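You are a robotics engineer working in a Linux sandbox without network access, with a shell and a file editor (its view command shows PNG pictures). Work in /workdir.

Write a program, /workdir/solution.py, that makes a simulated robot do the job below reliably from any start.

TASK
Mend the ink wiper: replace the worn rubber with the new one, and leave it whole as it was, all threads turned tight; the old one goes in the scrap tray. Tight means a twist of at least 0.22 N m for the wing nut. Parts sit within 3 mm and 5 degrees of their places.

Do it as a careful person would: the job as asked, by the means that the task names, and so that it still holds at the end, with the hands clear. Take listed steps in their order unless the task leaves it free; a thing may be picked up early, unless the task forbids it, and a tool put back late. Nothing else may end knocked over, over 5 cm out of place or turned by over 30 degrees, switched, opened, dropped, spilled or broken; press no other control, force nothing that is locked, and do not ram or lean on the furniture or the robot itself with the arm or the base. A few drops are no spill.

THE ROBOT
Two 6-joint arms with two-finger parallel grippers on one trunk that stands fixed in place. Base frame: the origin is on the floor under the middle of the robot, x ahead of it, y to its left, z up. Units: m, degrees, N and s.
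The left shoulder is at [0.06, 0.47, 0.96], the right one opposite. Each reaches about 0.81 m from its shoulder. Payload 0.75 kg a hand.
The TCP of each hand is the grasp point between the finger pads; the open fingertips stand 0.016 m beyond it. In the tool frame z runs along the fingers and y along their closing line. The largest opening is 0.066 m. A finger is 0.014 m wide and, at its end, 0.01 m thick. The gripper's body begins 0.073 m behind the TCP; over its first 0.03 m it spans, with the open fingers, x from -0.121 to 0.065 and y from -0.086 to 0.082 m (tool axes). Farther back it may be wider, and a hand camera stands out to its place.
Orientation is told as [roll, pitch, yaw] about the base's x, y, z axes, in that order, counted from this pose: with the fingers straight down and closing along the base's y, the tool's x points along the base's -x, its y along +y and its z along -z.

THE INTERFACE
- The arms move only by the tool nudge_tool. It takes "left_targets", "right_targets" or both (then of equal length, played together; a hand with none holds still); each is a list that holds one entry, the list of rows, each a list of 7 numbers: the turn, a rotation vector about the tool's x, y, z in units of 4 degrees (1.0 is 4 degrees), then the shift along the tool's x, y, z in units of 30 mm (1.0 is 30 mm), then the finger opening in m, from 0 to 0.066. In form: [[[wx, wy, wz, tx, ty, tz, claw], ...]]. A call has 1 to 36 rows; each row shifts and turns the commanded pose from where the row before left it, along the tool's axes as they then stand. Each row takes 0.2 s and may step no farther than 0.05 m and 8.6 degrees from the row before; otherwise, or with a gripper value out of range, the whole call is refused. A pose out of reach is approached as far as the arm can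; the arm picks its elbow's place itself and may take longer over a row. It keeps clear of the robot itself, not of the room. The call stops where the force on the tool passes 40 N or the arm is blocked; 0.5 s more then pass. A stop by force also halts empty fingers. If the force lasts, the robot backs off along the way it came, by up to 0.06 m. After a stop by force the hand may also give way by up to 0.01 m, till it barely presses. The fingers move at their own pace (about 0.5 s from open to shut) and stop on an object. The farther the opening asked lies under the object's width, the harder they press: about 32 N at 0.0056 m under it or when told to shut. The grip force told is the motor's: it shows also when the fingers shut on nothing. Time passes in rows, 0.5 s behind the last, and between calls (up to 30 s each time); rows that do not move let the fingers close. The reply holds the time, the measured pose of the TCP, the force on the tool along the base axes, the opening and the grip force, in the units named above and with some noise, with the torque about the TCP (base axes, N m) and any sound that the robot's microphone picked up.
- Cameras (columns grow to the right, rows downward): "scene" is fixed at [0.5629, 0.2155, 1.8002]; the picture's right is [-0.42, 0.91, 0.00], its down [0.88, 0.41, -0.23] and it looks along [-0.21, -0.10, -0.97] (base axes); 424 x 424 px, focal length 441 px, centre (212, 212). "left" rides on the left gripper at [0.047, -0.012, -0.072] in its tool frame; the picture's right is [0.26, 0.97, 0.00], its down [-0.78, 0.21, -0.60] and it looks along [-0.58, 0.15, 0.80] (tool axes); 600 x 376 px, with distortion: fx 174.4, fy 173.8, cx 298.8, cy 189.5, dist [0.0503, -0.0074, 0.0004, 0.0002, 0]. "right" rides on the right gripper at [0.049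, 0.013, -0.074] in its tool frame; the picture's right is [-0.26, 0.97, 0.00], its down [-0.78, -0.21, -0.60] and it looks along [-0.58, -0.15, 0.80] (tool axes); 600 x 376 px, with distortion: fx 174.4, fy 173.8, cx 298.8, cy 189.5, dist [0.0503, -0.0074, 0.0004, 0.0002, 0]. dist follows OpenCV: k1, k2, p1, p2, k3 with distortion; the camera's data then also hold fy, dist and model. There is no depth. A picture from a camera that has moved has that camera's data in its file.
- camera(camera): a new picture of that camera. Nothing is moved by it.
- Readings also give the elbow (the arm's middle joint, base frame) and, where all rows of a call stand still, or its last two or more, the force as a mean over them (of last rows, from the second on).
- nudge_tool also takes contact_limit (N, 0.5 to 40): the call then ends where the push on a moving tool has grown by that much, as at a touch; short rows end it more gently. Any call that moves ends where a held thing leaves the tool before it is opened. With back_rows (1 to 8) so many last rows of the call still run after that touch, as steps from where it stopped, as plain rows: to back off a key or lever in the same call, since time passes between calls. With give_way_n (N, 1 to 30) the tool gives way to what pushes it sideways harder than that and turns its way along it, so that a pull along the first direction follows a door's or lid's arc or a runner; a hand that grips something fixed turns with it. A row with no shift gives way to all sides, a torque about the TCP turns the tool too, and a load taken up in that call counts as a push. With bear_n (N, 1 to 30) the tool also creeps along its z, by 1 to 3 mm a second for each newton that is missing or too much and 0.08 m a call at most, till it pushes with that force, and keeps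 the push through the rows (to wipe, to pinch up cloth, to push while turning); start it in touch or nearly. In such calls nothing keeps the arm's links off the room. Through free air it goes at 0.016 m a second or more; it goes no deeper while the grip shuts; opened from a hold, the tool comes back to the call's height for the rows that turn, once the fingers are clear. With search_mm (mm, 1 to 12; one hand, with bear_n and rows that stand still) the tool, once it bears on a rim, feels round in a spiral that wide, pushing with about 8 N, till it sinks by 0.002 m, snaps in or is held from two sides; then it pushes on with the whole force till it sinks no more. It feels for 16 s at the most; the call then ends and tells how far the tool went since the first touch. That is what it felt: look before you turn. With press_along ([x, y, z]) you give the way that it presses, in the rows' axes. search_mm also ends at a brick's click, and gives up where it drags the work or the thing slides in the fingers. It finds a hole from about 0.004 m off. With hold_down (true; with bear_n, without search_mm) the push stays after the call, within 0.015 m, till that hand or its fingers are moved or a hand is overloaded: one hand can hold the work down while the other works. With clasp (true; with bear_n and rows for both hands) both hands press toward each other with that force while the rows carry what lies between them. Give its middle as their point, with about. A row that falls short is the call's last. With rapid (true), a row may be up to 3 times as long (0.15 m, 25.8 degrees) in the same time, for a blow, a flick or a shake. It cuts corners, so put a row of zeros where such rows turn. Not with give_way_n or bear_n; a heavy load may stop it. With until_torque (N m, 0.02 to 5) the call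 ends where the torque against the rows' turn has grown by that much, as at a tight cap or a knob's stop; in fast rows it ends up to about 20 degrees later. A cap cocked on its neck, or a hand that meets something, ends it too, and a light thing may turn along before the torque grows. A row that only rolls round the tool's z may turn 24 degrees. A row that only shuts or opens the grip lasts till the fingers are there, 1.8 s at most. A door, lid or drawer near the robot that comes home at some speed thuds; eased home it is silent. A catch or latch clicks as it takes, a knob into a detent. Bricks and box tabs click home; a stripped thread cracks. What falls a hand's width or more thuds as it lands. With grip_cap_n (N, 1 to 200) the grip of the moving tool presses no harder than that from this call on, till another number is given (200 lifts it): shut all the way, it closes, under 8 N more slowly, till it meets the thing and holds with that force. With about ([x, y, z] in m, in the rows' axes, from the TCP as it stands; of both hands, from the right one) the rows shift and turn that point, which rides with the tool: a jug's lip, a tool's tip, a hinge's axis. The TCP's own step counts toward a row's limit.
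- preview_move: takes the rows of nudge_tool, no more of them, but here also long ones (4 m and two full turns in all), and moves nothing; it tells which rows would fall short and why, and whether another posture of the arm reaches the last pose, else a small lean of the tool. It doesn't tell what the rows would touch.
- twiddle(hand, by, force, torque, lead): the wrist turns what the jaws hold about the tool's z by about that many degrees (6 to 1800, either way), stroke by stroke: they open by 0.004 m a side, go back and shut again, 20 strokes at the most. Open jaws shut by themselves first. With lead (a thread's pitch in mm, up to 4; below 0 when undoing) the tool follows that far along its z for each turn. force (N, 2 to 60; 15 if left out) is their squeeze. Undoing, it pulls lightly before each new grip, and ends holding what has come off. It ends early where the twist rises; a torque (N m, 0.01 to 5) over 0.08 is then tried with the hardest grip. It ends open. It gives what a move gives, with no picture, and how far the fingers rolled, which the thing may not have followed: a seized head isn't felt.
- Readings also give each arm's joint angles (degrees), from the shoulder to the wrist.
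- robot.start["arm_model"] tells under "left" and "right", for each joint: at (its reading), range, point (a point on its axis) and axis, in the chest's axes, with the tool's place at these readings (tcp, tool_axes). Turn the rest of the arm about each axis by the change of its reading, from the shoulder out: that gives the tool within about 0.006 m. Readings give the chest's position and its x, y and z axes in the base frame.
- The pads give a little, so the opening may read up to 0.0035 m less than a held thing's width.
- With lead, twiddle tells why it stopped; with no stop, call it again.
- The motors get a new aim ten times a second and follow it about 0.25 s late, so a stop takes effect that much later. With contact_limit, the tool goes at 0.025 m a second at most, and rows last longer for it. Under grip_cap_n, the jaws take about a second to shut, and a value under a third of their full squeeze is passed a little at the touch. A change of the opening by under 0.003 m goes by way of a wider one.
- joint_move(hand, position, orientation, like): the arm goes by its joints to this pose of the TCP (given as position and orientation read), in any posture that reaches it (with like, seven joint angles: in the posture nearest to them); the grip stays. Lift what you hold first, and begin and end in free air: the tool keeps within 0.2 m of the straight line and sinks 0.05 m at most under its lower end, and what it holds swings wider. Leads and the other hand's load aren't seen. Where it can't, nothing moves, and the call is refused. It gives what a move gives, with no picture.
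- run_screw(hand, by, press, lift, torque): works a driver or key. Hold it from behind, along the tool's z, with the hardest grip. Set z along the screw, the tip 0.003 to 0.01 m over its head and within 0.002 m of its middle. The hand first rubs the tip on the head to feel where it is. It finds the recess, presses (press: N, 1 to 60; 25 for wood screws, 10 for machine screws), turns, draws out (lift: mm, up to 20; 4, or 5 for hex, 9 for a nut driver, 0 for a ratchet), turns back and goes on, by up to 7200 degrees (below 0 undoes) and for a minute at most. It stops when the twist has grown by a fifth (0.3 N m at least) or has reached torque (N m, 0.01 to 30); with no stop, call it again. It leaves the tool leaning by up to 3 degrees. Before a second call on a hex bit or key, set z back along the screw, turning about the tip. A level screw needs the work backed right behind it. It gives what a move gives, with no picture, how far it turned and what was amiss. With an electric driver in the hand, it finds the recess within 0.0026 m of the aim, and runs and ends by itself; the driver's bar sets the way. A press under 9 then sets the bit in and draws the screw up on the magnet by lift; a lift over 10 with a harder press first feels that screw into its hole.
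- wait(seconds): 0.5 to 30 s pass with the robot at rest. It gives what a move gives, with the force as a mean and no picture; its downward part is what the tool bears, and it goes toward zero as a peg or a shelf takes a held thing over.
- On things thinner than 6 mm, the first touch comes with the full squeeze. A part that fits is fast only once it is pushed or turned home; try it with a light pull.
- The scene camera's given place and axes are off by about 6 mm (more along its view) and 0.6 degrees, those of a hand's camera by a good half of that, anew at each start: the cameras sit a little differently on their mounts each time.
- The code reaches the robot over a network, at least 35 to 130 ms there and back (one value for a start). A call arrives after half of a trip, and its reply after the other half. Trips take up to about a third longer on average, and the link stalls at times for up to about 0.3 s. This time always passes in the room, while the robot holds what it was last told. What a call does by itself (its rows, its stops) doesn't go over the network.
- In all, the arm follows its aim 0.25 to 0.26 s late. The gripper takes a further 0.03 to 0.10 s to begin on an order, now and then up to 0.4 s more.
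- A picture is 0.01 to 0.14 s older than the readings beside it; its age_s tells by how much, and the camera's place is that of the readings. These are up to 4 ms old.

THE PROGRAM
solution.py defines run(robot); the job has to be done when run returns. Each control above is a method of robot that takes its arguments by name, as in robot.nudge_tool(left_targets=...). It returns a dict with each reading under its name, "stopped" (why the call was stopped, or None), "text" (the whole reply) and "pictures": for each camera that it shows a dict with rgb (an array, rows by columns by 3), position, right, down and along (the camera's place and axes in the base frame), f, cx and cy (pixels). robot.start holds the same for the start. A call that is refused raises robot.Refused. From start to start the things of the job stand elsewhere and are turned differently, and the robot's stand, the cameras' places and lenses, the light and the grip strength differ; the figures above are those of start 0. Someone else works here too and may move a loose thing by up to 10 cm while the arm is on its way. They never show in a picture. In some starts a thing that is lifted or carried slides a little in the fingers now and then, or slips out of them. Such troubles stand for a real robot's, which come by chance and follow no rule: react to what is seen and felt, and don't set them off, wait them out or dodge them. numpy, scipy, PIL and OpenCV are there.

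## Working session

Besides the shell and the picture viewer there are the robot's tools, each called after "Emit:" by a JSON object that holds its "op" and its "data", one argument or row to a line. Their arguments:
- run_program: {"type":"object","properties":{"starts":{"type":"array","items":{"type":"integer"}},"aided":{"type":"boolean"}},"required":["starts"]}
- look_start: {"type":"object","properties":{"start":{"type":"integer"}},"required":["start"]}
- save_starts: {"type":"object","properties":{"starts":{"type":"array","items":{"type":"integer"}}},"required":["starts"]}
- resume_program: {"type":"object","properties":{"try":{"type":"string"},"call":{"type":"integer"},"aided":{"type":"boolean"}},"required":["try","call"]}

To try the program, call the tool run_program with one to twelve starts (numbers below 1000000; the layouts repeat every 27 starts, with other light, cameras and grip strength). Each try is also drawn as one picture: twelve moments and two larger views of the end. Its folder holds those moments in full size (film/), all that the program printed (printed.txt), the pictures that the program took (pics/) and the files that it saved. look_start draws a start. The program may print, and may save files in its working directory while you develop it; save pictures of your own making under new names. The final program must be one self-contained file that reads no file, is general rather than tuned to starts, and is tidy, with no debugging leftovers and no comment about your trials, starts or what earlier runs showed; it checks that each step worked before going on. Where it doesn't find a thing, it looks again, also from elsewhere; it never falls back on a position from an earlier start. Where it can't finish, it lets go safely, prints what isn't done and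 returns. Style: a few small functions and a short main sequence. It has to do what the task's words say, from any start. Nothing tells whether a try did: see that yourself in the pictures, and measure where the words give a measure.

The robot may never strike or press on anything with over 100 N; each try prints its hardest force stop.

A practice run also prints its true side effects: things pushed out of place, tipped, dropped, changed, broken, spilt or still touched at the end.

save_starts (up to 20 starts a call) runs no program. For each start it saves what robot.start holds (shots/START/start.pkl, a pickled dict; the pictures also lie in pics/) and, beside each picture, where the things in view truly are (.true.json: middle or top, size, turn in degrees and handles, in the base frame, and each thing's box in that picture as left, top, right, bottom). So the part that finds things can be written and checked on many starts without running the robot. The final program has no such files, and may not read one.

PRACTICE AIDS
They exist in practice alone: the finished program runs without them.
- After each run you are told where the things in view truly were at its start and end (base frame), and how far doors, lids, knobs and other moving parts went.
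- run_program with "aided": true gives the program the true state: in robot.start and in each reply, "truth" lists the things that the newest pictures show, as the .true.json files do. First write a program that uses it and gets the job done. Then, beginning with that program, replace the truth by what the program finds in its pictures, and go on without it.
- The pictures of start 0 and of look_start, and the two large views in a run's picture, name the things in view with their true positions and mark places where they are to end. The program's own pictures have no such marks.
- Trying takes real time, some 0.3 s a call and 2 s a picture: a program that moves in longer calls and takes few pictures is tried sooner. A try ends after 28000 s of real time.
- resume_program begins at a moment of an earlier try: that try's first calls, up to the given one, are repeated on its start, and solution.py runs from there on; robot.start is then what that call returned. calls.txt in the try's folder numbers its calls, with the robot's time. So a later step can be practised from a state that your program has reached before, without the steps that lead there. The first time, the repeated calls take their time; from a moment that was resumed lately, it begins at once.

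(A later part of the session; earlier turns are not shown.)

View /workdir/dev/a.png

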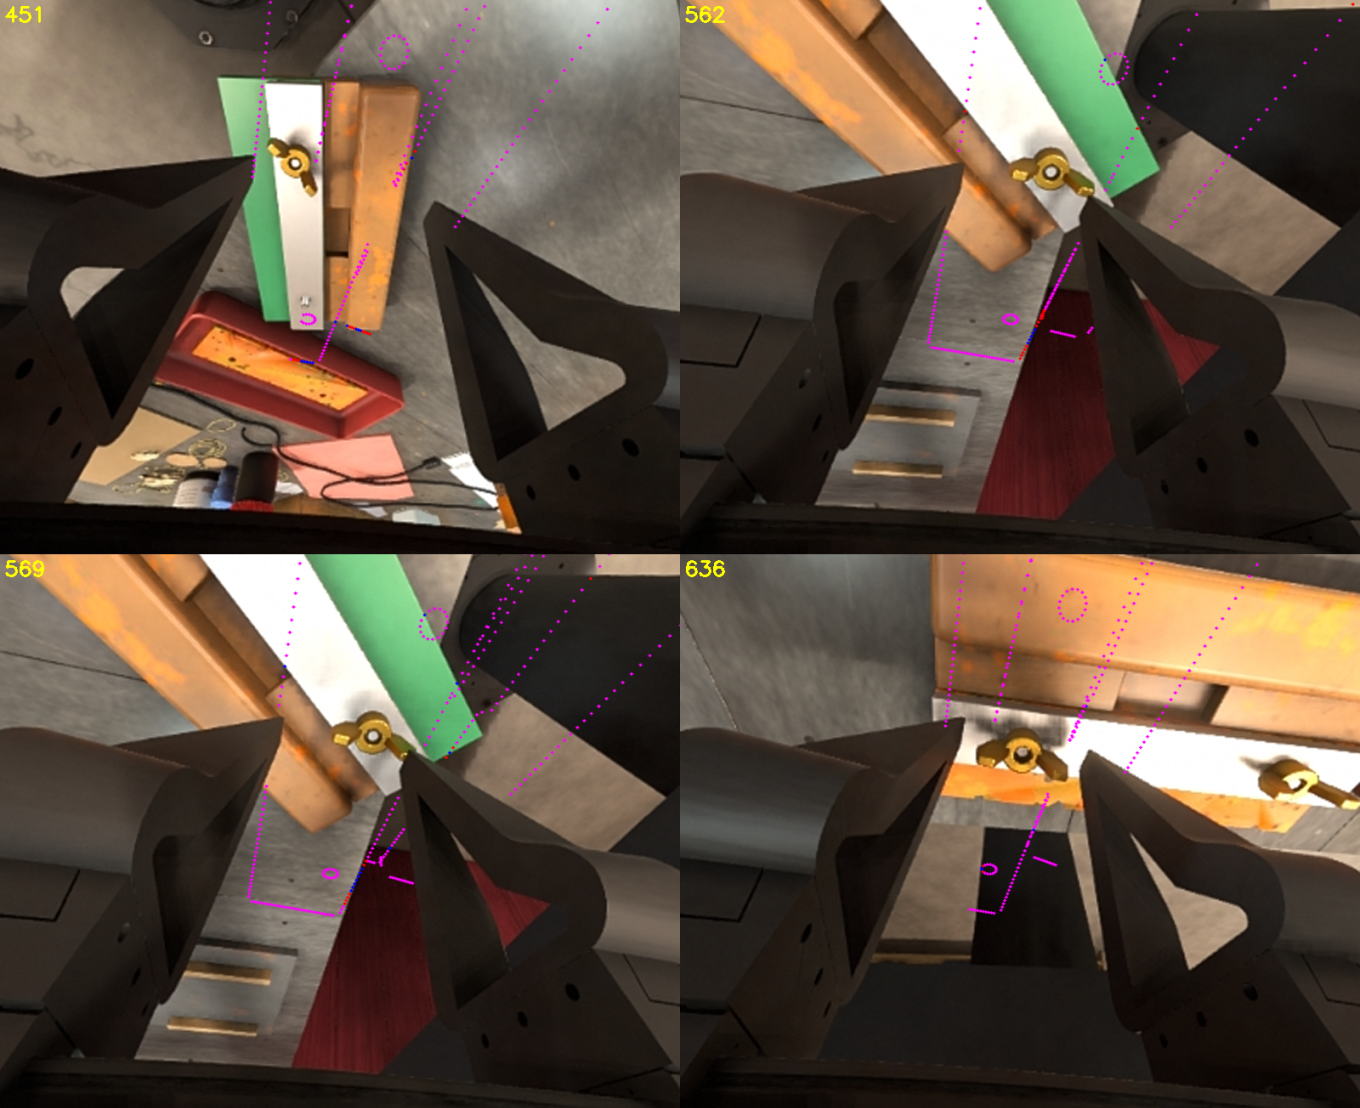

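```bash
cd /workdir/dev; ls; wc -l p*.py z_*.py; cat mk.sh mkdev.sh; cat p1_base.py
```

```text
a.png
a1.png
an1.py
an10.py
an11.py
an12.py
an13.py
an14.py
an15.py
an16.py
an17.py
an18.py
an19.py
an2.py
an20.py
an21.py
an22.py
an23.py
an24.py
an25.py
an26.py
an27.py
an28.py
an29.py
an3.py
an30.py
an31.py
an32.py
an33.py
an34.py
an35.py
an36.py
an37.py
an4.py
an5.py
an6.py
an7.py
an8.py
an9.py
b.png
cal.pkl
crop.py
dbg.py
e1.py
e10.py
e11.py
e12.py
e13.py
e14.py
e15.py
e2.py
e3.py
e4.py
e5.py
e6.py
e7.py
e8.py
e9.py
e_common.py
f0.png
f2.png
f3.png
f5.png
fing.pkl
fing.py
kin.py
lay.pkl
lib0.py
lint.py
m0.png
m1.png
m2.png
mk.sh
mkdev.sh
mont.py
mounts.pkl
nutdata.pkl
o1.txt
o2.txt
old
p1_base.py
p2_vision.py
p2b_fingers.py
p2c_nut.py
p3_arm.py
p4_bench.py
p5_plan.py
p6_job.py
p7_nuts.py
p8_main.py
show.py
sub.py
vis0.py
w10.pkl
w10b.pkl
z_cfg.py
z_log.py
z_stop.py
   79 p1_base.py
  262 p2_vision.py
   57 p2b_fingers.py
   67 p2c_nut.py
  239 p3_arm.py
  196 p4_bench.py
  132 p5_plan.py
  237 p6_job.py
  132 p7_nuts.py
  104 p8_main.py
    2 z_cfg.py
  142 z_log.py
    6 z_stop.py
 1655 total
#!/bin/bash
cd /workdir/dev; out=../solution.py; : > $out
for f in "$@"; do cat $f >> $out; printf '\n\n' >> $out; done
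python -m py_compile $out
#!/bin/bash
# usage: mkdev.sh [resume state file or -] [detail 0/1] [extra files]
cd /workdir/dev; r=${1:--}; [ "$r" = - ] && echo "RESUME=None" > z_cfg.py || echo "RESUME='/workdir/runs/$r'" > z_cfg.py; echo "DETAIL=${2:-0}" >> z_cfg.py
./mk.sh p1_base.py p2_vision.py p2b_fingers.py p2c_nut.py p3_arm.py p4_bench.py p5_plan.py p6_job.py p7_nuts.py p8_main.py z_cfg.py z_log.py "${@:3}"; python lint.py
"""Mend the ink wiper: nuts off, bar off, worn rubber to the tray, new rubber on, bar on, nuts tight."""
from collections import namedtuple
from itertools import product

import cv2
import numpy as np
from scipy.ndimage import map_coordinates
from scipy.spatial.transform import Rotation

# ---------------------------------------------------------------- frames


def frame(rot=np.eye(3), at=(0, 0, 0)):
    T = np.eye(4)
    T[:3, :3], T[:3, 3] = rot, at
    return T


def shift(x=0, y=0, z=0):
    return frame(at=(x, y, z))


def turn(axes, degrees):
    return frame(Rotation.from_euler(axes, degrees, degrees=True).as_matrix())


def twist(v):
    return frame(Rotation.from_rotvec(v[3:]).as_matrix(), v[:3])


def rotvec(T):
    return Rotation.from_matrix(T[:3, :3]).as_rotvec()


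def inv(T):
    return frame(T[:3, :3].T, -T[:3, :3].T @ T[:3, 3])


def apply(T, points):
    return np.asarray(points) @ T[:3, :3].T + T[:3, 3]


def unit(v):
    return v / np.maximum(np.linalg.norm(v, axis=-1, keepdims=True), 1e-12)


def heading(T):
    return np.degrees(np.arctan2(T[1, 0], T[0, 0]))


def gap(A, B):
    return np.linalg.norm(A[:3, 3] - B[:3, 3])


def angle(A, B):
    return np.degrees(np.linalg.norm(rotvec(inv(A) @ B)))


def wrap(degrees):
    return (degrees + 180) % 360 - 180


def flat(T, height):
    """The level pose at this height that lies under or over a pose."""
    return shift(*T[:2, 3], height) @ turn('z', heading(T))


def blend(A, B, part):
    return frame(A[:3, :3] @ Rotation.from_rotvec(part * rotvec(inv(A) @ B)).as_matrix(),
                 A[:3, 3] + part * (B[:3, 3] - A[:3, 3]))


DOWN = frame(np.diag([-1.0, 1.0, -1.0]))


class Trouble(Exception):
    """A step could not be done."""
```

```bash
cd /workdir/dev; cat p3_arm.py
```

```text
# ---------------------------------------------------------------- the arms

OPEN = .066
JOINTS = [0, 1, 3, 4, 5, 6]
NIMBLE = [0, 4, 5]  # the joints with little play: base, wrist pitch and roll
PLAY = np.radians([.1, .7, .3, .1, .2, .15])  # how far a command must lead each joint before it moves
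STIFFNESS = np.array([43, 265, 227, 10, 37, 10])  # N m per radian
HANG = np.array([0, 12, 8, 0, 0, 0])  # each joint hangs under its command as if the tool bore so many N
WRIST, TIP = .2, .016  # from the wrist to the TCP, and on to the fingertips
SPAN, REACH = .606, .59  # from the shoulder to the wrist: stretched out, and as far as is used
ROLL = 166
FRICTION, TOUCH = 3, 7.5  # N: what the joints' friction reads as, and the reading that means a touch
CRUISE = BENCH + .085


class Arm:
    """One arm with its camera: kinematics, latest readings, and moves that take up the play of the joints."""

    def __init__(self, robot, side):
        self.robot, self.side = robot, side
        model = robot.start['arm_model'][side]
        chest = frame(np.transpose(robot.start['chest axes']), robot.start['chest position'])
        axes = unit(np.array(model['axis'])[JOINTS] @ chest[:3, :3].T)
        self.signs = np.where([1, 0, 0, 0, 0, 1], np.sign(axes[:, 2]), 1)  # base and roll count anticlockwise
        self.axes, self.zero = axes * self.signs[:, None], np.radians(model['at'])[JOINTS] * self.signs
        self.points = apply(chest, np.array(model['point'])[JOINTS])
        self.shoulder = self.points[1]
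        self.tool = chest @ frame(Rotation.from_matrix(np.transpose(model['tool_axes'])).as_matrix(), model['tcp'])
        self.skew, self.offset = np.eye(3), np.zeros(3)  # from the pose as read to the true one
        self.opening, self.anchored, self.calibrated, self.adrift = OPEN, False, False, True
        self.held, self.hold = None, None  # what the fingers hold, and its pose in the tool frame
        self.note(robot.start)
        self.command = self.q + self.sag(self.q)
        self.mount = inv(self.pose) @ View(robot.start['pictures'][side]).pose

    def forward(self, q):
        """The tool's pose as read at these joint angles, and its Jacobian."""
        T, lines = np.eye(4), []
        for point, axis, change in zip(self.points, self.axes, q - self.zero):
            lines.append((apply(T, point), T[:3, :3] @ axis))
            T = T @ shift(*point) @ twist(np.r_[0, 0, 0, axis * change]) @ shift(*-point)
        T = T @ self.tool
        points, axes = np.swapaxes(lines, 0, 1)
        return T, np.c_[np.cross(axes, T[:3, 3] - points), axes].T

    def solve(self, pose, q):
        """The joint angles for a true pose, found from q on."""
        read = frame(self.skew.T @ pose[:3, :3], pose[:3, 3] - self.offset)
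        for _ in range(40):
            T, jacobian = self.forward(q)
            miss = np.r_[read[:3, 3] - T[:3, 3], rotvec(read @ inv(T))]
            if np.abs(miss).max() < 1e-5:
                return q
            step = np.linalg.solve(jacobian.T @ jacobian + 1e-6 * np.eye(6), jacobian.T @ miss)
            q = q + step * min(1, .3 / np.abs(step).max())
        raise Trouble(f'the {self.side} arm cannot reach {pose[:3, 3].round(2)}')

    def wrist(self, poses):
        """From the shoulder to the wrist, for true poses of the tool."""
        return poses[..., :3, 3] - self.offset - WRIST * poses[..., :3, 2] @ self.skew - self.shoulder

    def roll_for(self, poses):
        """About what the last joint reads at these poses; at 0 the camera is on the shoulder's side."""
        wrist, ahead = self.wrist(poses), -poses[..., :3, 0] @ self.skew
        return wrap(np.degrees(np.arctan2(ahead[..., 1], ahead[..., 0]) - np.arctan2(wrist[..., 1], wrist[..., 0])))

    def rolled(self, pose, roll):
        return pose @ turn('z', self.roll_for(pose) - roll)

    def effort(self, poses):
        """0 at poses where the arm works with ease, more near its limits, and infinite where it should not go."""
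        wrist = self.wrist(poses) + (0, 0, .03)
        length = np.linalg.norm(wrist, axis=-1)
        dip = np.arccos(np.minimum(length / SPAN, 1)) - np.arcsin(wrist[..., 2] / length)
        straight = (unit(wrist[..., :2]) * poses[..., :2, 2]).sum(-1) * np.cos(dip) - poses[..., 2, 2] * np.sin(dip)
        roll = np.abs(self.roll_for(poses)) + np.degrees(np.arccos(np.minimum(-poses[..., 2, 2], 1))) / 2
        return np.where((length < REACH) & (straight < .94) & (roll < ROLL),
                        np.maximum(length - .56, 0) * 40 + np.maximum(roll - 130, 0) / 60, np.inf)

    def toward(self, pose, height):
        """The pose at this height over another, drawn toward the shoulder as far as the reach asks."""
        pose = shift(z=height - pose[2, 3]) @ pose
        wrist = self.wrist(pose)
        excess = np.linalg.norm(wrist[:2]) - np.sqrt((REACH + .006) ** 2 - wrist[2] ** 2)
        return shift(*-unit(wrist[:2]) * max(excess, 0)) @ pose

    @property
    def aside(self):
        return shift(.26, .52 * np.sign(self.shoulder[1]), 1.02) @ turn('z', 20 * np.sign(self.shoulder[1])) @ DOWN

    @property
    def pose(self):
        return frame(self.skew @ self.read[:3, :3], self.read[:3, 3] + self.offset)

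    @property
    def load(self):
        return self.held.weight if self.held else 0

    @property
    def roll(self):
        return np.degrees(self.q[5])

    def anchor(self, seen, known):
        """Correct the readings so that a thing seen at one pose comes to lie at the other."""
        true = known @ inv(seen) @ self.pose
        self.skew, self.offset = true[:3, :3] @ self.read[:3, :3].T, true[:3, 3] - self.read[:3, 3]

    def sag(self, q, push=0):
        """How far the command must lead the joints to carry the arm and its load, and to push down with this force."""
        return self.forward(q)[1][2] * (HANG + self.load - push) / STIFFNESS

    def note(self, reply):
        self.reply, side = reply, self.side
        self.read = shift(*reply[side + '_position']) @ turn('xyz', reply[side + '_orientation']) @ DOWN
        self.width = reply[side + '_width']
        self.q = self.solve(self.pose, np.radians(reply[side + '_joint angles'])[JOINTS] * self.signs)

    def send(self, commands, opening=None, **options):
        """Play a chain of joint commands, one row each; tell whether a torque limit ended it."""
        self.opening = self.opening if opening is None else opening
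        aims = [self.forward(q)[0] for q in [self.command, *commands]]
        steps = [inv(a) @ b for a, b in zip(aims, aims[1:])]
        rows = [[*(np.degrees(rotvec(s)) / 4).tolist(), *(s[:3, 3] / .03).tolist(), float(self.opening)] for s in steps]
        for first in range(0, len(rows), 36):
            self.note(self.robot.nudge_tool(**{self.side + '_targets': [rows[first:first + 36]]}, **options))
            self.command = commands[first:first + 36][-1]
            if stopped := self.reply['stopped']:
                self.command, self.adrift = self.q + self.sag(self.q), True
                if 'until_torque' not in options:
                    raise Trouble(f'the {self.side} arm was stopped: {stopped}')
                return True
        return False

    def stow(self):
        """Go aside by a move that sets the command outright: at the start and after a stop it is only roughly known."""
        rpy = Rotation.from_matrix((self.aside @ inv(DOWN))[:3, :3]).as_euler('xyz', degrees=True)
        self.note(self.robot.joint_move(hand=self.side, position=self.aside[:3, 3].tolist(), orientation=rpy.tolist(),
                                        like=self.reply[self.side + '_joint angles']))
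        self.command, self.adrift = self.solve(self.aside, self.q), False

    def go(self, target, opening=None, pace=.03):
        """Move in a straight line, rolling the wrist the way that its range allows."""
        first = self.pose
        roll = self.roll + wrap(self.roll_for(first) - self.roll) - self.roll_for(target)
        last = target @ turn('z', -roll)
        count = int(max(gap(first, last) / pace, angle(first, last) / 6, (angle(first, last) + abs(roll)) / 7.5)) + 1
        q, lead, commands = self.q, np.clip(self.command - self.q - self.sag(self.q), -PLAY, PLAY), []
        for part in np.arange(1, count + 1) / count:
            before, q = q, self.solve(blend(first, last, part) @ turn('z', part * roll), q)
            q[5] = np.clip(q[5], -3, 3)
            lead = np.clip(lead + 4 * (q - before), -PLAY, PLAY)
            commands.append(q + lead + self.sag(q))
        self.send([(self.command + commands[0]) / 2, *commands, commands[-1]], opening)

    def travel(self, target, opening=None, height=CRUISE):
        """Go to a pose by way of a height that clears everything on the bench."""
        if gap(self.pose, shift(*target[:2, 3], self.pose[2, 3])) > .01 or angle(self.pose, target) > 10:
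            if self.pose[2, 3] < height - .008:
                self.go(self.toward(self.pose, height), pace=.02)
            if target[2, 3] < height - .008:
                self.go(self.toward(target, height), opening)
        self.go(target, opening)

    def aim(self, goal):
        """The tool's pose that puts what it holds at a level goal, leaning as it does now."""
        held = self.pose @ self.hold
        return goal @ inv(flat(held, held[2, 3])) @ self.pose

    def miss(self, target):
        """How far the tool is off a pose, in x, y and heading."""
        return np.r_[target[:2, 3] - self.pose[:2, 3], rotvec(target @ inv(self.pose))[2]]

    def steer(self, target, rise=0):
        """One small step: the stiff joints make the rise, and the nimble ones bring the tool over the target."""
        jacobian, sag = self.forward(self.q)[1], self.sag(self.q)
        step = np.linalg.solve(jacobian, [0, 0, rise, 0, 0, 0])
        step[NIMBLE] += np.linalg.solve(jacobian[np.ix_([0, 1, 5], NIMBLE)], self.miss(target))
        way = np.where(step < 0, -1, 1)
        lead = (self.command - self.q - sag) * way
        lead = np.where(np.isin(range(6), NIMBLE), np.clip(lead, -2 * PLAY, 2 * PLAY), lead if rise else 0)
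        lead = np.maximum(lead, np.minimum(lead + 5 * np.abs(step), PLAY))
        command = self.q + step + lead * way + sag
        count = int(np.abs(command - self.command).max() / .07) + 1
        self.send([self.command + (command - self.command) * (k + 1) / count for k in range(count)])

    def centre(self, target, within=.0004):
        for _ in range(4):
            if (np.abs(self.miss(target)) < (within, within, 15 * within)).all():
                break
            self.steer(target)

    def creep(self, target, pace=.003):
        """Rise or sink to a pose in small steps; tell whether the tool came down on something before it."""
        way, push = np.sign(target[2, 3] - self.pose[2, 3]), 0
        while (left := (target[2, 3] - self.pose[2, 3]) * way) > .0007:
            before, step = self.pose[2, 3], np.clip(left, .0015, pace)
            self.steer(target, step * way)
            push = max(0, push + step - 1.5 * (self.pose[2, 3] - before) * way)
            if way < 0 and push > .002 and self.reply[self.side + '_wrist_force'][2] + self.load > TOUCH:
                return True
            if push > .02:
                raise Trouble(f'something holds the {self.side} hand back')
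        return False

    def press(self, force):
        """Press down with this force from where the tool stands, or with none let it rest there."""
        self.send([self.q + self.sag(self.q, force and force + FRICTION)] * (2 if force else 1))

    def grip(self, opening):
        """Take all push off the tool, then shut or open the fingers."""
        self.held = None
        self.press(0)
        self.send([self.command], opening)

    def spin(self, roll, opening, pace=22, **options):
        """Set the fingers, then roll the last joint to this angle; tell whether a torque limit ended that."""
        rolls = np.linspace(self.command[5], np.radians(roll), int(abs(roll - self.roll) / (pace - 1)) + 2)
        return self.send([np.r_[self.command[:5], r] for r in rolls], opening, **options)

    def face(self, target, opening):
        """Roll the last joint till the tool is turned like this pose."""
        self.spin(self.roll + self.roll_for(target) - self.roll_for(self.pose), opening)

    def look(self):
        view = View(self.robot.camera(camera=self.side)['pictures'][self.side])
        view.pose = self.pose @ self.mount
        mask_fingers(view, self.pose, self.width)
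        return view

    def calibrate(self):
        """Find where the camera sits, by the fingers at three openings."""
        shots = []
        for opening in (.025, .045, OPEN):
            self.send([self.command] * 2, opening)
            shots.append((self.look(), self.width))
            shots[-1][0].clear[:] = 1
        mount, share = find_mount(shots, self.mount)
        if share > .6:
            self.mount, self.calibrated = mount, True
```

```bash
cd /workdir/dev; cat p2_vision.py p2b_fingers.py p2c_nut.py
```

```text
# ---------------------------------------------------------------- the parts, as boxes
# Each has x along its length, y toward the handle's grip, and its origin underneath, between the studs.

Box = namedtuple('Box', 'low high stuff radius hole', defaults=(0.0, 0.0))
BENCH = 0.75
STUD, STUD_TOP = 0.055, 0.033
BED, THICK = 0.010, 0.008
SEATED, FREE, PITCH = 0.026, 0.032, 0.001  # a nut's height when tight and when off its thread
HANDLE = [Box((-.09, -.0135, 0), (.09, .031, BED), 'wood'),
          Box((-.09, .014, BED), (-.02, .031, .018), 'wood'),
          Box((.02, .014, BED), (.09, .031, .018), 'wood'),
          Box((-.09, .031, 0), (.09, .061, .028), 'wood', radius=.005),
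          *(Box((x - .003, -.003, BED), (x + .003, .003, STUD_TOP), 'stud') for x in (-STUD, STUD))]
WORN = [Box((-.09, -.0365, 0), (.09, .0135, THICK), 'worn')]
NEW = [Box((-.09, -.0365, 0), (.09, .0135, THICK), 'new', hole=.0035)]
BAR = [Box((-.09, -.013, 0), (.09, .013, THICK), 'steel', hole=.0035)]
NUT = [Box((-.016, -.016, 0), (.016, .016, .02), 'nut')]
TRAY = [Box((-.115, -.055, 0), (.115, .055, .004), 'red'),
        *(Box((-.115, y - .002, 0), (.115, y + .002, .03), 'red') for y in (-.053, .053)),
        *(Box((x - .002, -.055, 0), (x + .002, .055, .03), 'red') for x in (-.113, .113))]
BOARD = [Box((-.11, -.08, 0), (.11, .08, .008), 'bench'),
         *(Box((x - .0055, -.053, .008), (x + .0055, .053, .018), 'ridge') for x in (-.076, .076))]
RING = np.array([(np.cos(a), np.sin(a), 0) for a in np.arange(16) * np.pi / 8])
UNDRAWN = ('stud', 'nut')  # their boxes only hide what is behind them
# Rough colour of the top and of the sides.
COLOURS = {'bench': [(115, 112, 108)] * 2, 'wood': [(220, 155, 100), (120, 80, 45)],
           'worn': [(245, 150, 55), (140, 70, 20)], 'new': [(80, 165, 105), (40, 95, 58)],
           'steel': [(235, 230, 228), (115, 100, 90)], 'red': [(200, 80, 75), (130, 40, 40)],
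           'ridge': [(240, 200, 150), (140, 100, 60)], 'stud': [(np.nan,) * 3] * 2, 'nut': [(200, np.nan, 40)] * 2}


def placed(boxes, x=0, y=0, z=0):
    return [b._replace(low=np.add(b.low, (x, y, z)), high=np.add(b.high, (x, y, z))) for b in boxes]


# ---------------------------------------------------------------- pictures


class View:
    """A picture with its lens, and with the camera's place in the base frame."""

    def __init__(self, picture):
        self.rgb = picture['rgb'].astype(np.float32)
        self.focal = np.array([picture['f'], picture.get('fy', picture['f'])])
        self.centre = np.array([picture['cx'], picture['cy']])
        self.dist = np.array(picture.get('dist', np.zeros(5)), float)
        axes = np.array([picture['right'], picture['down'], picture['along']]).T
        self.pose = frame(Rotation.from_matrix(axes).as_matrix(), picture['position'])
        self.clear = np.ones(self.rgb.shape[:2], np.float32)

    def pixels(self, points):
        """Where points of the base frame show."""
        p = apply(inv(self.pose), points)
        x, y = (p[..., i] / np.maximum(p[..., 2], 1e-3) for i in (0, 1))
        k1, k2, p1, p2, k3 = self.dist
        r = np.minimum(x * x + y * y, 6)
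        g = 1 + r * (k1 + r * (k2 + r * k3))
        bent = [x * g + 2 * p1 * x * y + p2 * (r + 2 * x * x), y * g + p1 * (r + 2 * y * y) + 2 * p2 * x * y]
        return np.stack(bent, -1) * self.focal + self.centre

    def rays(self, pixels):
        lens = np.array([[self.focal[0], 0, self.centre[0]], [0, self.focal[1], self.centre[1]], [0, 0, 1]])
        flat = cv2.undistortPointsIter(np.asarray(pixels, float).reshape(-1, 1, 2), lens, self.dist,
                                       None, None, (cv2.TERM_CRITERIA_COUNT, 12, 0)).reshape(-1, 2)
        return unit(np.c_[flat, np.ones(len(flat))] @ self.pose[:3, :3].T)

    def on_plane(self, pixels, plane):
        """Where these pixels lie on the x-y plane of a frame, in that frame."""
        eye, rays = apply(inv(plane), self.pose[:3, 3]), self.rays(pixels) @ plane[:3, :3]
        return eye - rays * (eye[2] / rays[:, 2:])

    def shows(self, pixels):
        return sample(self.clear, pixels) > .99


def sample(image, pixels):
    if image.ndim == 3:
        return np.stack([sample(image[..., c], pixels) for c in range(image.shape[2])], -1)
    return map_coordinates(image, [pixels[..., 1], pixels[..., 0]], order=1)


def cast(bodies, eye, rays):
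    """The distance at which each ray meets a box of these (boxes, pose) pairs, and the colour there."""
    far = np.full(len(rays), np.inf)
    colour = np.tile(np.array(COLOURS['bench'][0], float), (len(rays), 1))
    for boxes, pose in bodies:
        start, ways = apply(inv(pose), eye), rays @ pose[:3, :3] + 1e-12
        for box in boxes:
            a = (np.add(box.low, .3 * box.radius) - start) / ways
            b = (np.subtract(box.high, .3 * box.radius) - start) / ways
            entry = np.minimum(a, b)
            near = entry.max(1)
            hit = (near > 0) & (near < np.maximum(a, b).min(1)) & (near < far)
            far[hit] = near[hit]
            colour[hit] = np.array(COLOURS[box.stuff], float)[(entry.argmax(1)[hit] != 2).astype(int)]
            x, y, _ = (start + ways * near[:, None]).T
            colour[hit & (np.hypot(np.abs(x) - STUD, y) < box.hole)] = 40
    return far, colour


def box_edges(box, eye, spacing):
    """Points along the edges of a box that face the eye, each with its edge's direction."""
    corners = np.array([np.add(box.low, box.radius), np.subtract(box.high, box.radius)])
    faces = np.array([eye < corners[0], eye > corners[1]])
    for x in (-STUD, STUD) if box.hole else ():
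        yield np.c_[RING * box.hole + (x, 0, box.high[2]), np.roll(RING, 4, 0)]
    for axis in range(3):
        i, j = (axis + 1) % 3, (axis + 2) % 3
        along = np.arange(corners[0, axis] + .002, corners[1, axis] - .0015, spacing / (1 if axis == 0 else 2))
        for a, b in ((0, 0), (0, 1), (1, 0), (1, 1)):
            seen = int(faces[a, i]) + int(faces[b, j])
            if seen == 0 or (seen == 2 and box.radius) or not len(along):
                continue
            points, way, out = np.zeros((len(along), 3)), np.eye(3)[axis], np.zeros(3)
            points[:, axis], points[:, i], points[:, j] = along, corners[a, i], corners[b, j]
            out[i], out[j] = 2 * a - 1, 2 * b - 1
            side = unit(np.cross(way, points[0] - eye))
            yield np.c_[points + box.radius * side * np.sign(side @ out), np.tile(way, (len(along), 1))]


def across(view, points, ways):
    """The pixels of edge points, and the direction across each edge in the picture."""
    pixels = view.pixels(points)
    run = unit(view.pixels(points + 1e-4 * ways) - pixels)
    return pixels, np.c_[run[:, 1], -run[:, 0]]


def expected_edges(view, boxes, pose, others):
    """A body's visible edge points with their edges' directions, the change of colour across each, and its weight."""
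    eye, bodies = view.pose[:3, 3], [(boxes, pose), *others]
    found = np.vstack([np.c_[e, np.full(len(e), box.radius)] for box in boxes if box.stuff not in UNDRAWN
                       for e in box_edges(box, apply(inv(pose), eye), .003)])
    points = apply(pose, found[:, :3])
    pixels, normals = across(view, points, found[:, 3:6] @ pose[:3, :3].T)
    distance = np.linalg.norm(points - eye, axis=1)
    free = cast(bodies, eye, unit(points - eye))[0] > distance - .002 - found[:, 6]
    free &= view.shows(pixels - 3 * normals) & view.shows(pixels + 3 * normals)
    slack = (.5 * found[:, 6] * view.focal[0] / distance)[free, None]  # a rounded edge lies off its box's
    found, pixels, normals = found[free], pixels[free], normals[free]
    if not len(found):
        return found, normals, np.zeros((0, 3)), np.zeros(0)
    a, b, c, d = (cast(bodies, eye, view.rays(pixels + (k + np.sign(k) * slack) * normals))[1] for k in (-3, -1.2, 1.2, 3))
    keep = np.abs(c - b).sum(1) > 1
    alone = np.where(np.abs(a - b).sum(1) + np.abs(d - c).sum(1) < 1, 1, .4)
    return found[keep], normals[keep], (c - b)[keep], alone[keep]


def snap(view, pixels, normals, change, reach):
    """The offset from each pixel to the likeliest step of the expected kind, and whether there is one."""
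    probe = change - .8 * change.mean(1, keepdims=True)
    probe /= (probe * change).sum(1, keepdims=True)
    steps = np.arange(-reach - 2, reach + 2.01, .5)
    profile = (sample(view.rgb, pixels[:, None] + normals[:, None] * steps[:, None]) * probe[:, None]).sum(2)
    rise, steps = profile[:, 4:] - profile[:, :-4], steps[2:-2]
    peak = (rise[:, 1:-1] >= rise[:, :-2]) & (rise[:, 1:-1] > rise[:, 2:])
    score = np.where(peak, rise[:, 1:-1] * np.exp(-.5 * (steps[1:-1] / reach) ** 2), 0)
    n, k = np.arange(len(pixels)), score.argmax(1) + 1
    a, b, c = rise[n, k - 1], rise[n, k], rise[n, k + 1]
    offset = steps[k] + .25 * (a - c) / np.minimum(a - 2 * b + c, -1e-9)
    return offset, (score.max(1) > .12) & view.shows(pixels + normals * offset[:, None])


def settle(misses, scatter, weights, scale, x):
    """Robust least squares for a small twist x, kept near zero by its likely scatter."""
    for _ in range(4):
        miss = misses(x)
        slope = np.stack([(misses(x + d) - miss) / 1e-6 for d in 1e-6 * np.eye(len(x))], 1)
        w = weights / (1 + (miss / scale) ** 2) ** 2 / max(scale, 1) ** 2
        normal = slope.T @ (slope * w[:, None]) + np.diag(1 / np.square(scatter))
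        x = x - np.linalg.solve(normal, slope.T @ (w * miss) + x / np.square(scatter))
    return x, misses(x), np.sqrt(np.diag(np.linalg.inv(normal)))


Fit = namedtuple('Fit', 'pose share count doubt')


def fit_edges(view, boxes, guess, others=(), scatter=(.01, .01, .01, .1, .1, .1)):
    """Refine a body's pose by its edges; share tells how many were met, of those along it and across it alike."""
    x = np.zeros(6)
    for reach in (8, 8, 6, 4, 3, 2, 2):
        edges, normals, change, alone = expected_edges(view, boxes, guess @ twist(x), others)
        points, lengthwise = edges[:, :3], edges[:, 3] == 1
        if len(points) < 12:
            return Fit(guess, 0, 0, np.ones(6))
        pixels = view.pixels(apply(guess @ twist(x), points))
        offset, met = snap(view, pixels, normals, change, reach)
        pixels += normals * offset[:, None]
        x, miss, doubt = settle(lambda v: ((view.pixels(apply(guess @ twist(v), points)) - pixels) * normals).sum(1),
                                scatter, met * alone, reach / 2.5, x)
    good = met & (np.abs(miss) < 1)
    shares = [np.average(good[kind], weights=alone[kind]) for kind in (lengthwise, ~lengthwise) if kind.sum() > 5]
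    return Fit(guess @ twist(x), np.mean(shares), int(good.sum()), doubt)


def plan(view, plane, half, grain):
    """The picture as seen from straight above a plane (rows along its y), and where it is known."""
    x, y = np.meshgrid(*(np.arange(-h, h + grain / 2, grain) for h in np.broadcast_to(half, 2)))
    points = apply(plane, np.stack([x, y, 0 * x], -1))
    pixels = view.pixels(points)
    ahead = unit(points - view.pose[:3, 3]) @ view.pose[:3, 2] > .4
    return sample(view.rgb, pixels), view.shows(pixels) & ahead


def kinds(rgb, known, grain):
    """Masks of the colours that matter, judged against the grey of the bench."""
    level = rgb.mean(-1)
    dull = known & (np.ptp(rgb, axis=-1) < .3 * level) & (level > 30) & (level < 200)
    grey = np.median(rgb[dull], 0) if dull.sum() > 30 else np.full(3, 110.)
    r, g, b = np.moveaxis(rgb * grey.mean() / grey, -1, 0)
    warm = (r - b > .2 * r + 8) & (g - b > .28 * (r - b)) & (r > .9 * g)
    ground = cv2.morphologyEx(r, cv2.MORPH_OPEN, np.ones((int(.011 / grain) * 2 + 1,) * 2))
    masks = {'ridge': (r > 1.2 * ground + 8) & (r > 1.05 * b) & (g > .72 * r) & (g < 1.05 * r),
             'wood': warm, 'worn': warm, 'new': g - np.maximum(r, .9 * b) > .14 * g + 4,
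             'red': (r - b > .25 * r + 8) & ~warm & (r > 1.3 * g),
             'steel': (level > min(1.35 * grey.mean(), 225)) & (np.abs(r - b) < .2 * r + 8) & (g < 1.1 * r)}
    return {name: mask & known for name, mask in masks.items()}


def stencil(boxes, degrees, grain):
    """For each stuff, where a turned body shows it from above; 'rim' is a band around the body."""
    n = int(.125 / grain)
    x, y = np.meshgrid(*[np.arange(-n, n + 1) * grain] * 2)
    p = np.stack([x, y], -1) @ turn('z', degrees)[:2, :2]
    tops, rim = {}, np.zeros(x.shape, bool)
    for box in sorted(boxes, key=lambda b: b.high[2]):
        outside = np.maximum(box.low[:2] - p, p - box.high[:2]).max(-1)
        tops = {stuff: mask & (outside > 0) for stuff, mask in tops.items()}
        tops[box.stuff] = tops.get(box.stuff, False) | (outside <= 0)
        rim |= outside < .01
    return tops, rim & ~np.any(list(tops.values()), 0)


def search(view, boxes, plane, reach, swing, grain=.002):
    """Slide and turn a body's outline over a plane to where the colours match; the pose and the match."""
    boxes = [b for b in boxes if b.stuff not in (*UNDRAWN, 'bench')]
    height = max(b.high[2] for b in boxes) - .002
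    rgb, known = plan(view, plane @ shift(z=height), np.add(reach, int(.125 / grain) * grain), grain)
    masks, best = kinds(rgb, known, grain), (-1, None)
    coloured = np.any([masks[b.stuff] for b in boxes if b.stuff != 'steel'] or [masks['steel']], 0)
    for degrees in np.arange(-swing, swing + 1, 4.0):
        tops, rim = stencil(boxes, degrees, grain)
        layers = [(1. * masks[stuff] - (known & ~masks[stuff] & ~masks['new']), top) for stuff, top in tops.items()]
        layers.append((-1. * coloured, rim))
        score = sum(cv2.matchTemplate(a.astype(np.float32), b.astype(np.float32), cv2.TM_CCORR) for a, b in layers)
        row, column = np.unravel_index(score.argmax(), score.shape)
        x, y = (np.array([column, row]) - (np.array(score.shape[::-1]) - 1) / 2) * grain
        match = score.max() / sum(top.sum() for top in tops.values())
        if match > best[0]:
            best = match, plane @ shift(x, y) @ turn('z', degrees)
    return best[1], best[0]


def right_way_round(view, pose):
    """Of the two ways that a rubber may lie in its outline, the one that has its holes on the dark spots."""
    level = cv2.GaussianBlur(view.rgb[..., 1], (0, 0), .7)
    patch = np.vstack([RING * r for r in (0, .002, .004, .006)])

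    def darkness(way):
        around = [sample(level, view.pixels(apply(way, patch + (x, 0, THICK)))) + 1 for x in (-STUD, STUD)]
        return sum(1 - a.min() / np.median(a[-16:]) for a in around if a.min() > 1)

    return max(pose, pose @ shift(y=NEW[0].low[1] + NEW[0].high[1]) @ turn('z', 180), key=darkness)
# ---------------------------------------------------------------- the fingers in the hand's own pictures
# Points of one finger in the tool frame, in mm, with y counted from its pad.

FINGER_EDGES = [((-.8, 0, 16), (6.8, 0, 16), (0, 0, 1), 8),  # from, to, outward, samples
                ((-2.8, .2, 13.7), (-22.4, 5.5, -41.5), (-1, 0, 0), 24),
                ((8.4, 2.8, 13.8), (13.5, 13.9, -11.5), (1, 0, 0), 14)]
FINGER_HULLS = [[(-2.5, 0, 16.5), (8.5, 0, 16.5), (8.5, 2.5, 16.5), (14, 15, -11), (-23, 5, -42), (-23, 20, -42),
                 (15, 0, -30), (15, 20, -30)],
                [(x, y, z) for y in (14, 46) for x, z in ((5, -12), (14, -16), (18, -23), (19, -31), (-23, -45))],
                [(x, y, z) for y in (0, 46) for x, z in ((15, -30), (-23, -42), (-23, -75), (15, -58))]]


def both_fingers(points, width):
    points = np.asarray(points) / 1000 + (0, .508 * width - .0001, 0)
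    return points, points * (1, -1, 1)


def finger_edges(view, width):
    """Outline points of the fingers, their pixels, and the outward directions there (view in the tool frame)."""
    line = np.vstack([np.linspace(a, b, n) for a, b, _, n in FINGER_EDGES])
    ways = np.vstack([np.tile(np.subtract(b, a), (n, 1)) for a, b, _, n in FINGER_EDGES])
    outward = np.vstack([np.tile(out, (n, 1)) for _, _, out, n in FINGER_EDGES * 2])
    points = np.vstack(both_fingers(line, width))
    pixels, normals = across(view, points, unit(np.vstack([ways, ways * (1, -1, 1)])))
    sense = np.sign(((view.pixels(points + 1e-4 * outward) - pixels) * normals).sum(1, keepdims=True))
    return points, pixels, normals * sense


def find_mount(shots, told):
    """The camera's true pose on the hand, from (view, finger opening) pairs; and the share of edges met."""
    offsets = np.stack(np.meshgrid(*[np.arange(-.0135, .014, .0015)] * 3), -1).reshape(-1, 1, 3)
    score = 0
    for view, width in shots:
        view.pose = told
        points, _, normals = finger_edges(view, width)
        level, pixels = np.log(cv2.GaussianBlur(view.rgb.max(2), (0, 0), 1.5) + 20), view.pixels(points - offsets)
        score += np.minimum(sample(level, pixels + 3 * normals) - sample(level, pixels - 3 * normals), .5).sum(1)
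    guess, x = shift(*offsets[score.argmax(), 0]) @ told, np.zeros(6)
    for reach in (5, 4, 3, 2, 2):
        marks, met = [], []
        for view, width in shots:
            view.pose = guess @ twist(x)
            points, pixels, normals = finger_edges(view, width)
            offset, seen = snap(view, pixels, normals, np.full((len(points), 3), 70.), reach)
            pixels += normals * offset[:, None]
            marks.append((view, points, pixels, normals))
            met.extend(seen & (sample(view.rgb, pixels - 2.5 * normals).max(1) < 120))
        x, miss, _ = settle(lambda v: np.concatenate([((w.pixels(apply(w.pose @ inv(guess @ twist(v)), p)) - q) * n).sum(1)
                                                      for w, p, q, n in marks]),
                            np.repeat([.004, .006], 3), 4. * np.array(met), reach / 4, x)
    return guess @ twist(x), np.mean(np.array(met) & (np.abs(miss) < .7))


def mask_fingers(view, tool, width):
    for hull in FINGER_HULLS:
        for points in both_fingers(hull, width):
            cv2.fillConvexPoly(view.clear, cv2.convexHull(view.pixels(apply(tool, points)).round().astype(np.int32)), 0)
# ---------------------------------------------------------------- a wing nut, by its outline
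# Its origin is under the hub, and its x runs along the wings.

WING = np.array([(r, y, z) for r, z in ((4, 4.5), (7, 8), (11, 20), (16, 18.7), (16, 12), (13.6, 7.7))
                 for y in (-1.5, 1.5)]) / 1000
NUT_HULLS = [np.vstack([RING * .0073 + (0, 0, z) for z in (.0016, .0092)]), WING, WING * (-1, 1, 1)]
NUT_HOLE = RING * .0024 + (0, 0, .008)


def grid(shape):
    return np.mgrid[:shape[0], :shape[1]][::-1].reshape(2, -1).T


def brass(view, pose, reach, others):
    """Around a place: the corner pixel, and +1 where brass shows, -1 where not, 0 where that cannot be told."""
    around = view.pixels(apply(pose, np.vstack([RING * (reach + .024) + (0, 0, z) for z in (-.004, .028)])))
    low = np.clip(around.min(0), 0, np.subtract(view.clear.shape[::-1], 8)).astype(int)
    high = np.clip(around.max(0), low + 8, view.clear.shape[::-1]).astype(int)
    window = np.s_[low[1]:high[1], low[0]:high[0]]
    r, g, b = np.moveaxis(view.rgb[window], -1, 0)
    yellow = np.log((np.minimum(r, g) + 100) / (b + 100))
    behind = cast(others, view.pose[:3, 3], view.rays(grid(r.shape) + low))[1].reshape(*r.shape, 3)
    wood, orange = (cv2.dilate(1. * (behind[..., 0] > k * behind[..., 2]), np.ones((5, 5))) > 0 for k in (1.5, 4))
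    plain, votes = (view.clear[window] > 0) & ~orange, np.zeros(r.shape, np.float32)
    peak = np.sort(yellow * plain, None)[-int(min(nut_area(view, pose), r.size) / 2)]
    for region, usual in ((plain & ~wood, 0), (plain & wood, .2)):
        ground = np.percentile(yellow[region], 40) if region.sum() > 200 else usual
        strength = (yellow[region] - ground) / np.clip(peak - ground, .16, .45)
        votes[region] = np.clip((strength - .5) / .3, np.where(g[region] > 245, -.3, -1), 1)
    return low, votes


def nut_outline(view, pose, low, shape, zoom=1):
    image = np.zeros(shape, np.uint8)
    for hull, ink in (*((h, 1) for h in NUT_HULLS), (NUT_HOLE, 0)):
        corners = ((view.pixels(apply(pose, hull)) - low + .5) * zoom - .5) * 16
        cv2.fillConvexPoly(image, cv2.convexHull(corners.round().astype(np.int32)), ink, shift=4)
    return image


def nut_area(view, pose):
    return max(nut_outline(view, pose, view.pixels(pose[:3, 3]) - 60, (484, 484), 4).sum() / 16, 2)


def fit_nut(view, guess, reach, swing, others, free=(0, 1, 5)):
    """Slide and turn a nut on its plane, then trim the free parts of its pose; share tells how well it matches."""
    low, votes = brass(view, guess, reach, others)
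    spots = np.vstack([view.on_plane(grid(votes.shape) + low, guess), np.zeros(3)])
    spots = spots[np.hypot(*spots[:, :2].T) <= reach]
    pixels, (top, start) = view.pixels(apply(guess, spots)) - low, (-np.inf, guess)
    for degrees in np.arange(-swing, swing + 1, 10):
        outline = nut_outline(view, guess @ turn('z', degrees), view.pixels(guess[:3, 3]) - 60, (121, 121))
        score = sample(cv2.filter2D(votes, -1, outline.astype(np.float32), borderType=cv2.BORDER_CONSTANT), pixels)
        if score.max() > top:
            top, start = score.max(), guess @ shift(*spots[score.argmax()]) @ turn('z', degrees)
    fine = cv2.resize(votes, None, fx=4, fy=4)

    def overlap(v):
        return (fine * nut_outline(view, start @ twist(v), low, fine.shape, 4)).sum() / 16

    x, steps = np.zeros(6), np.diag([.001] * 3 + [.08] * 3)[list(free)]
    top = overlap(x)
    for size in (2, 2, 1, 1, 1, .5, .5, .25, .25, .12, .12):
        for step in np.vstack([steps, -steps]) * size:
            if (value := overlap(x + step)) > top:
                top, x = value, x + step
    return Fit(start @ twist(x), top / nut_area(view, start @ twist(x)), top, None)
```

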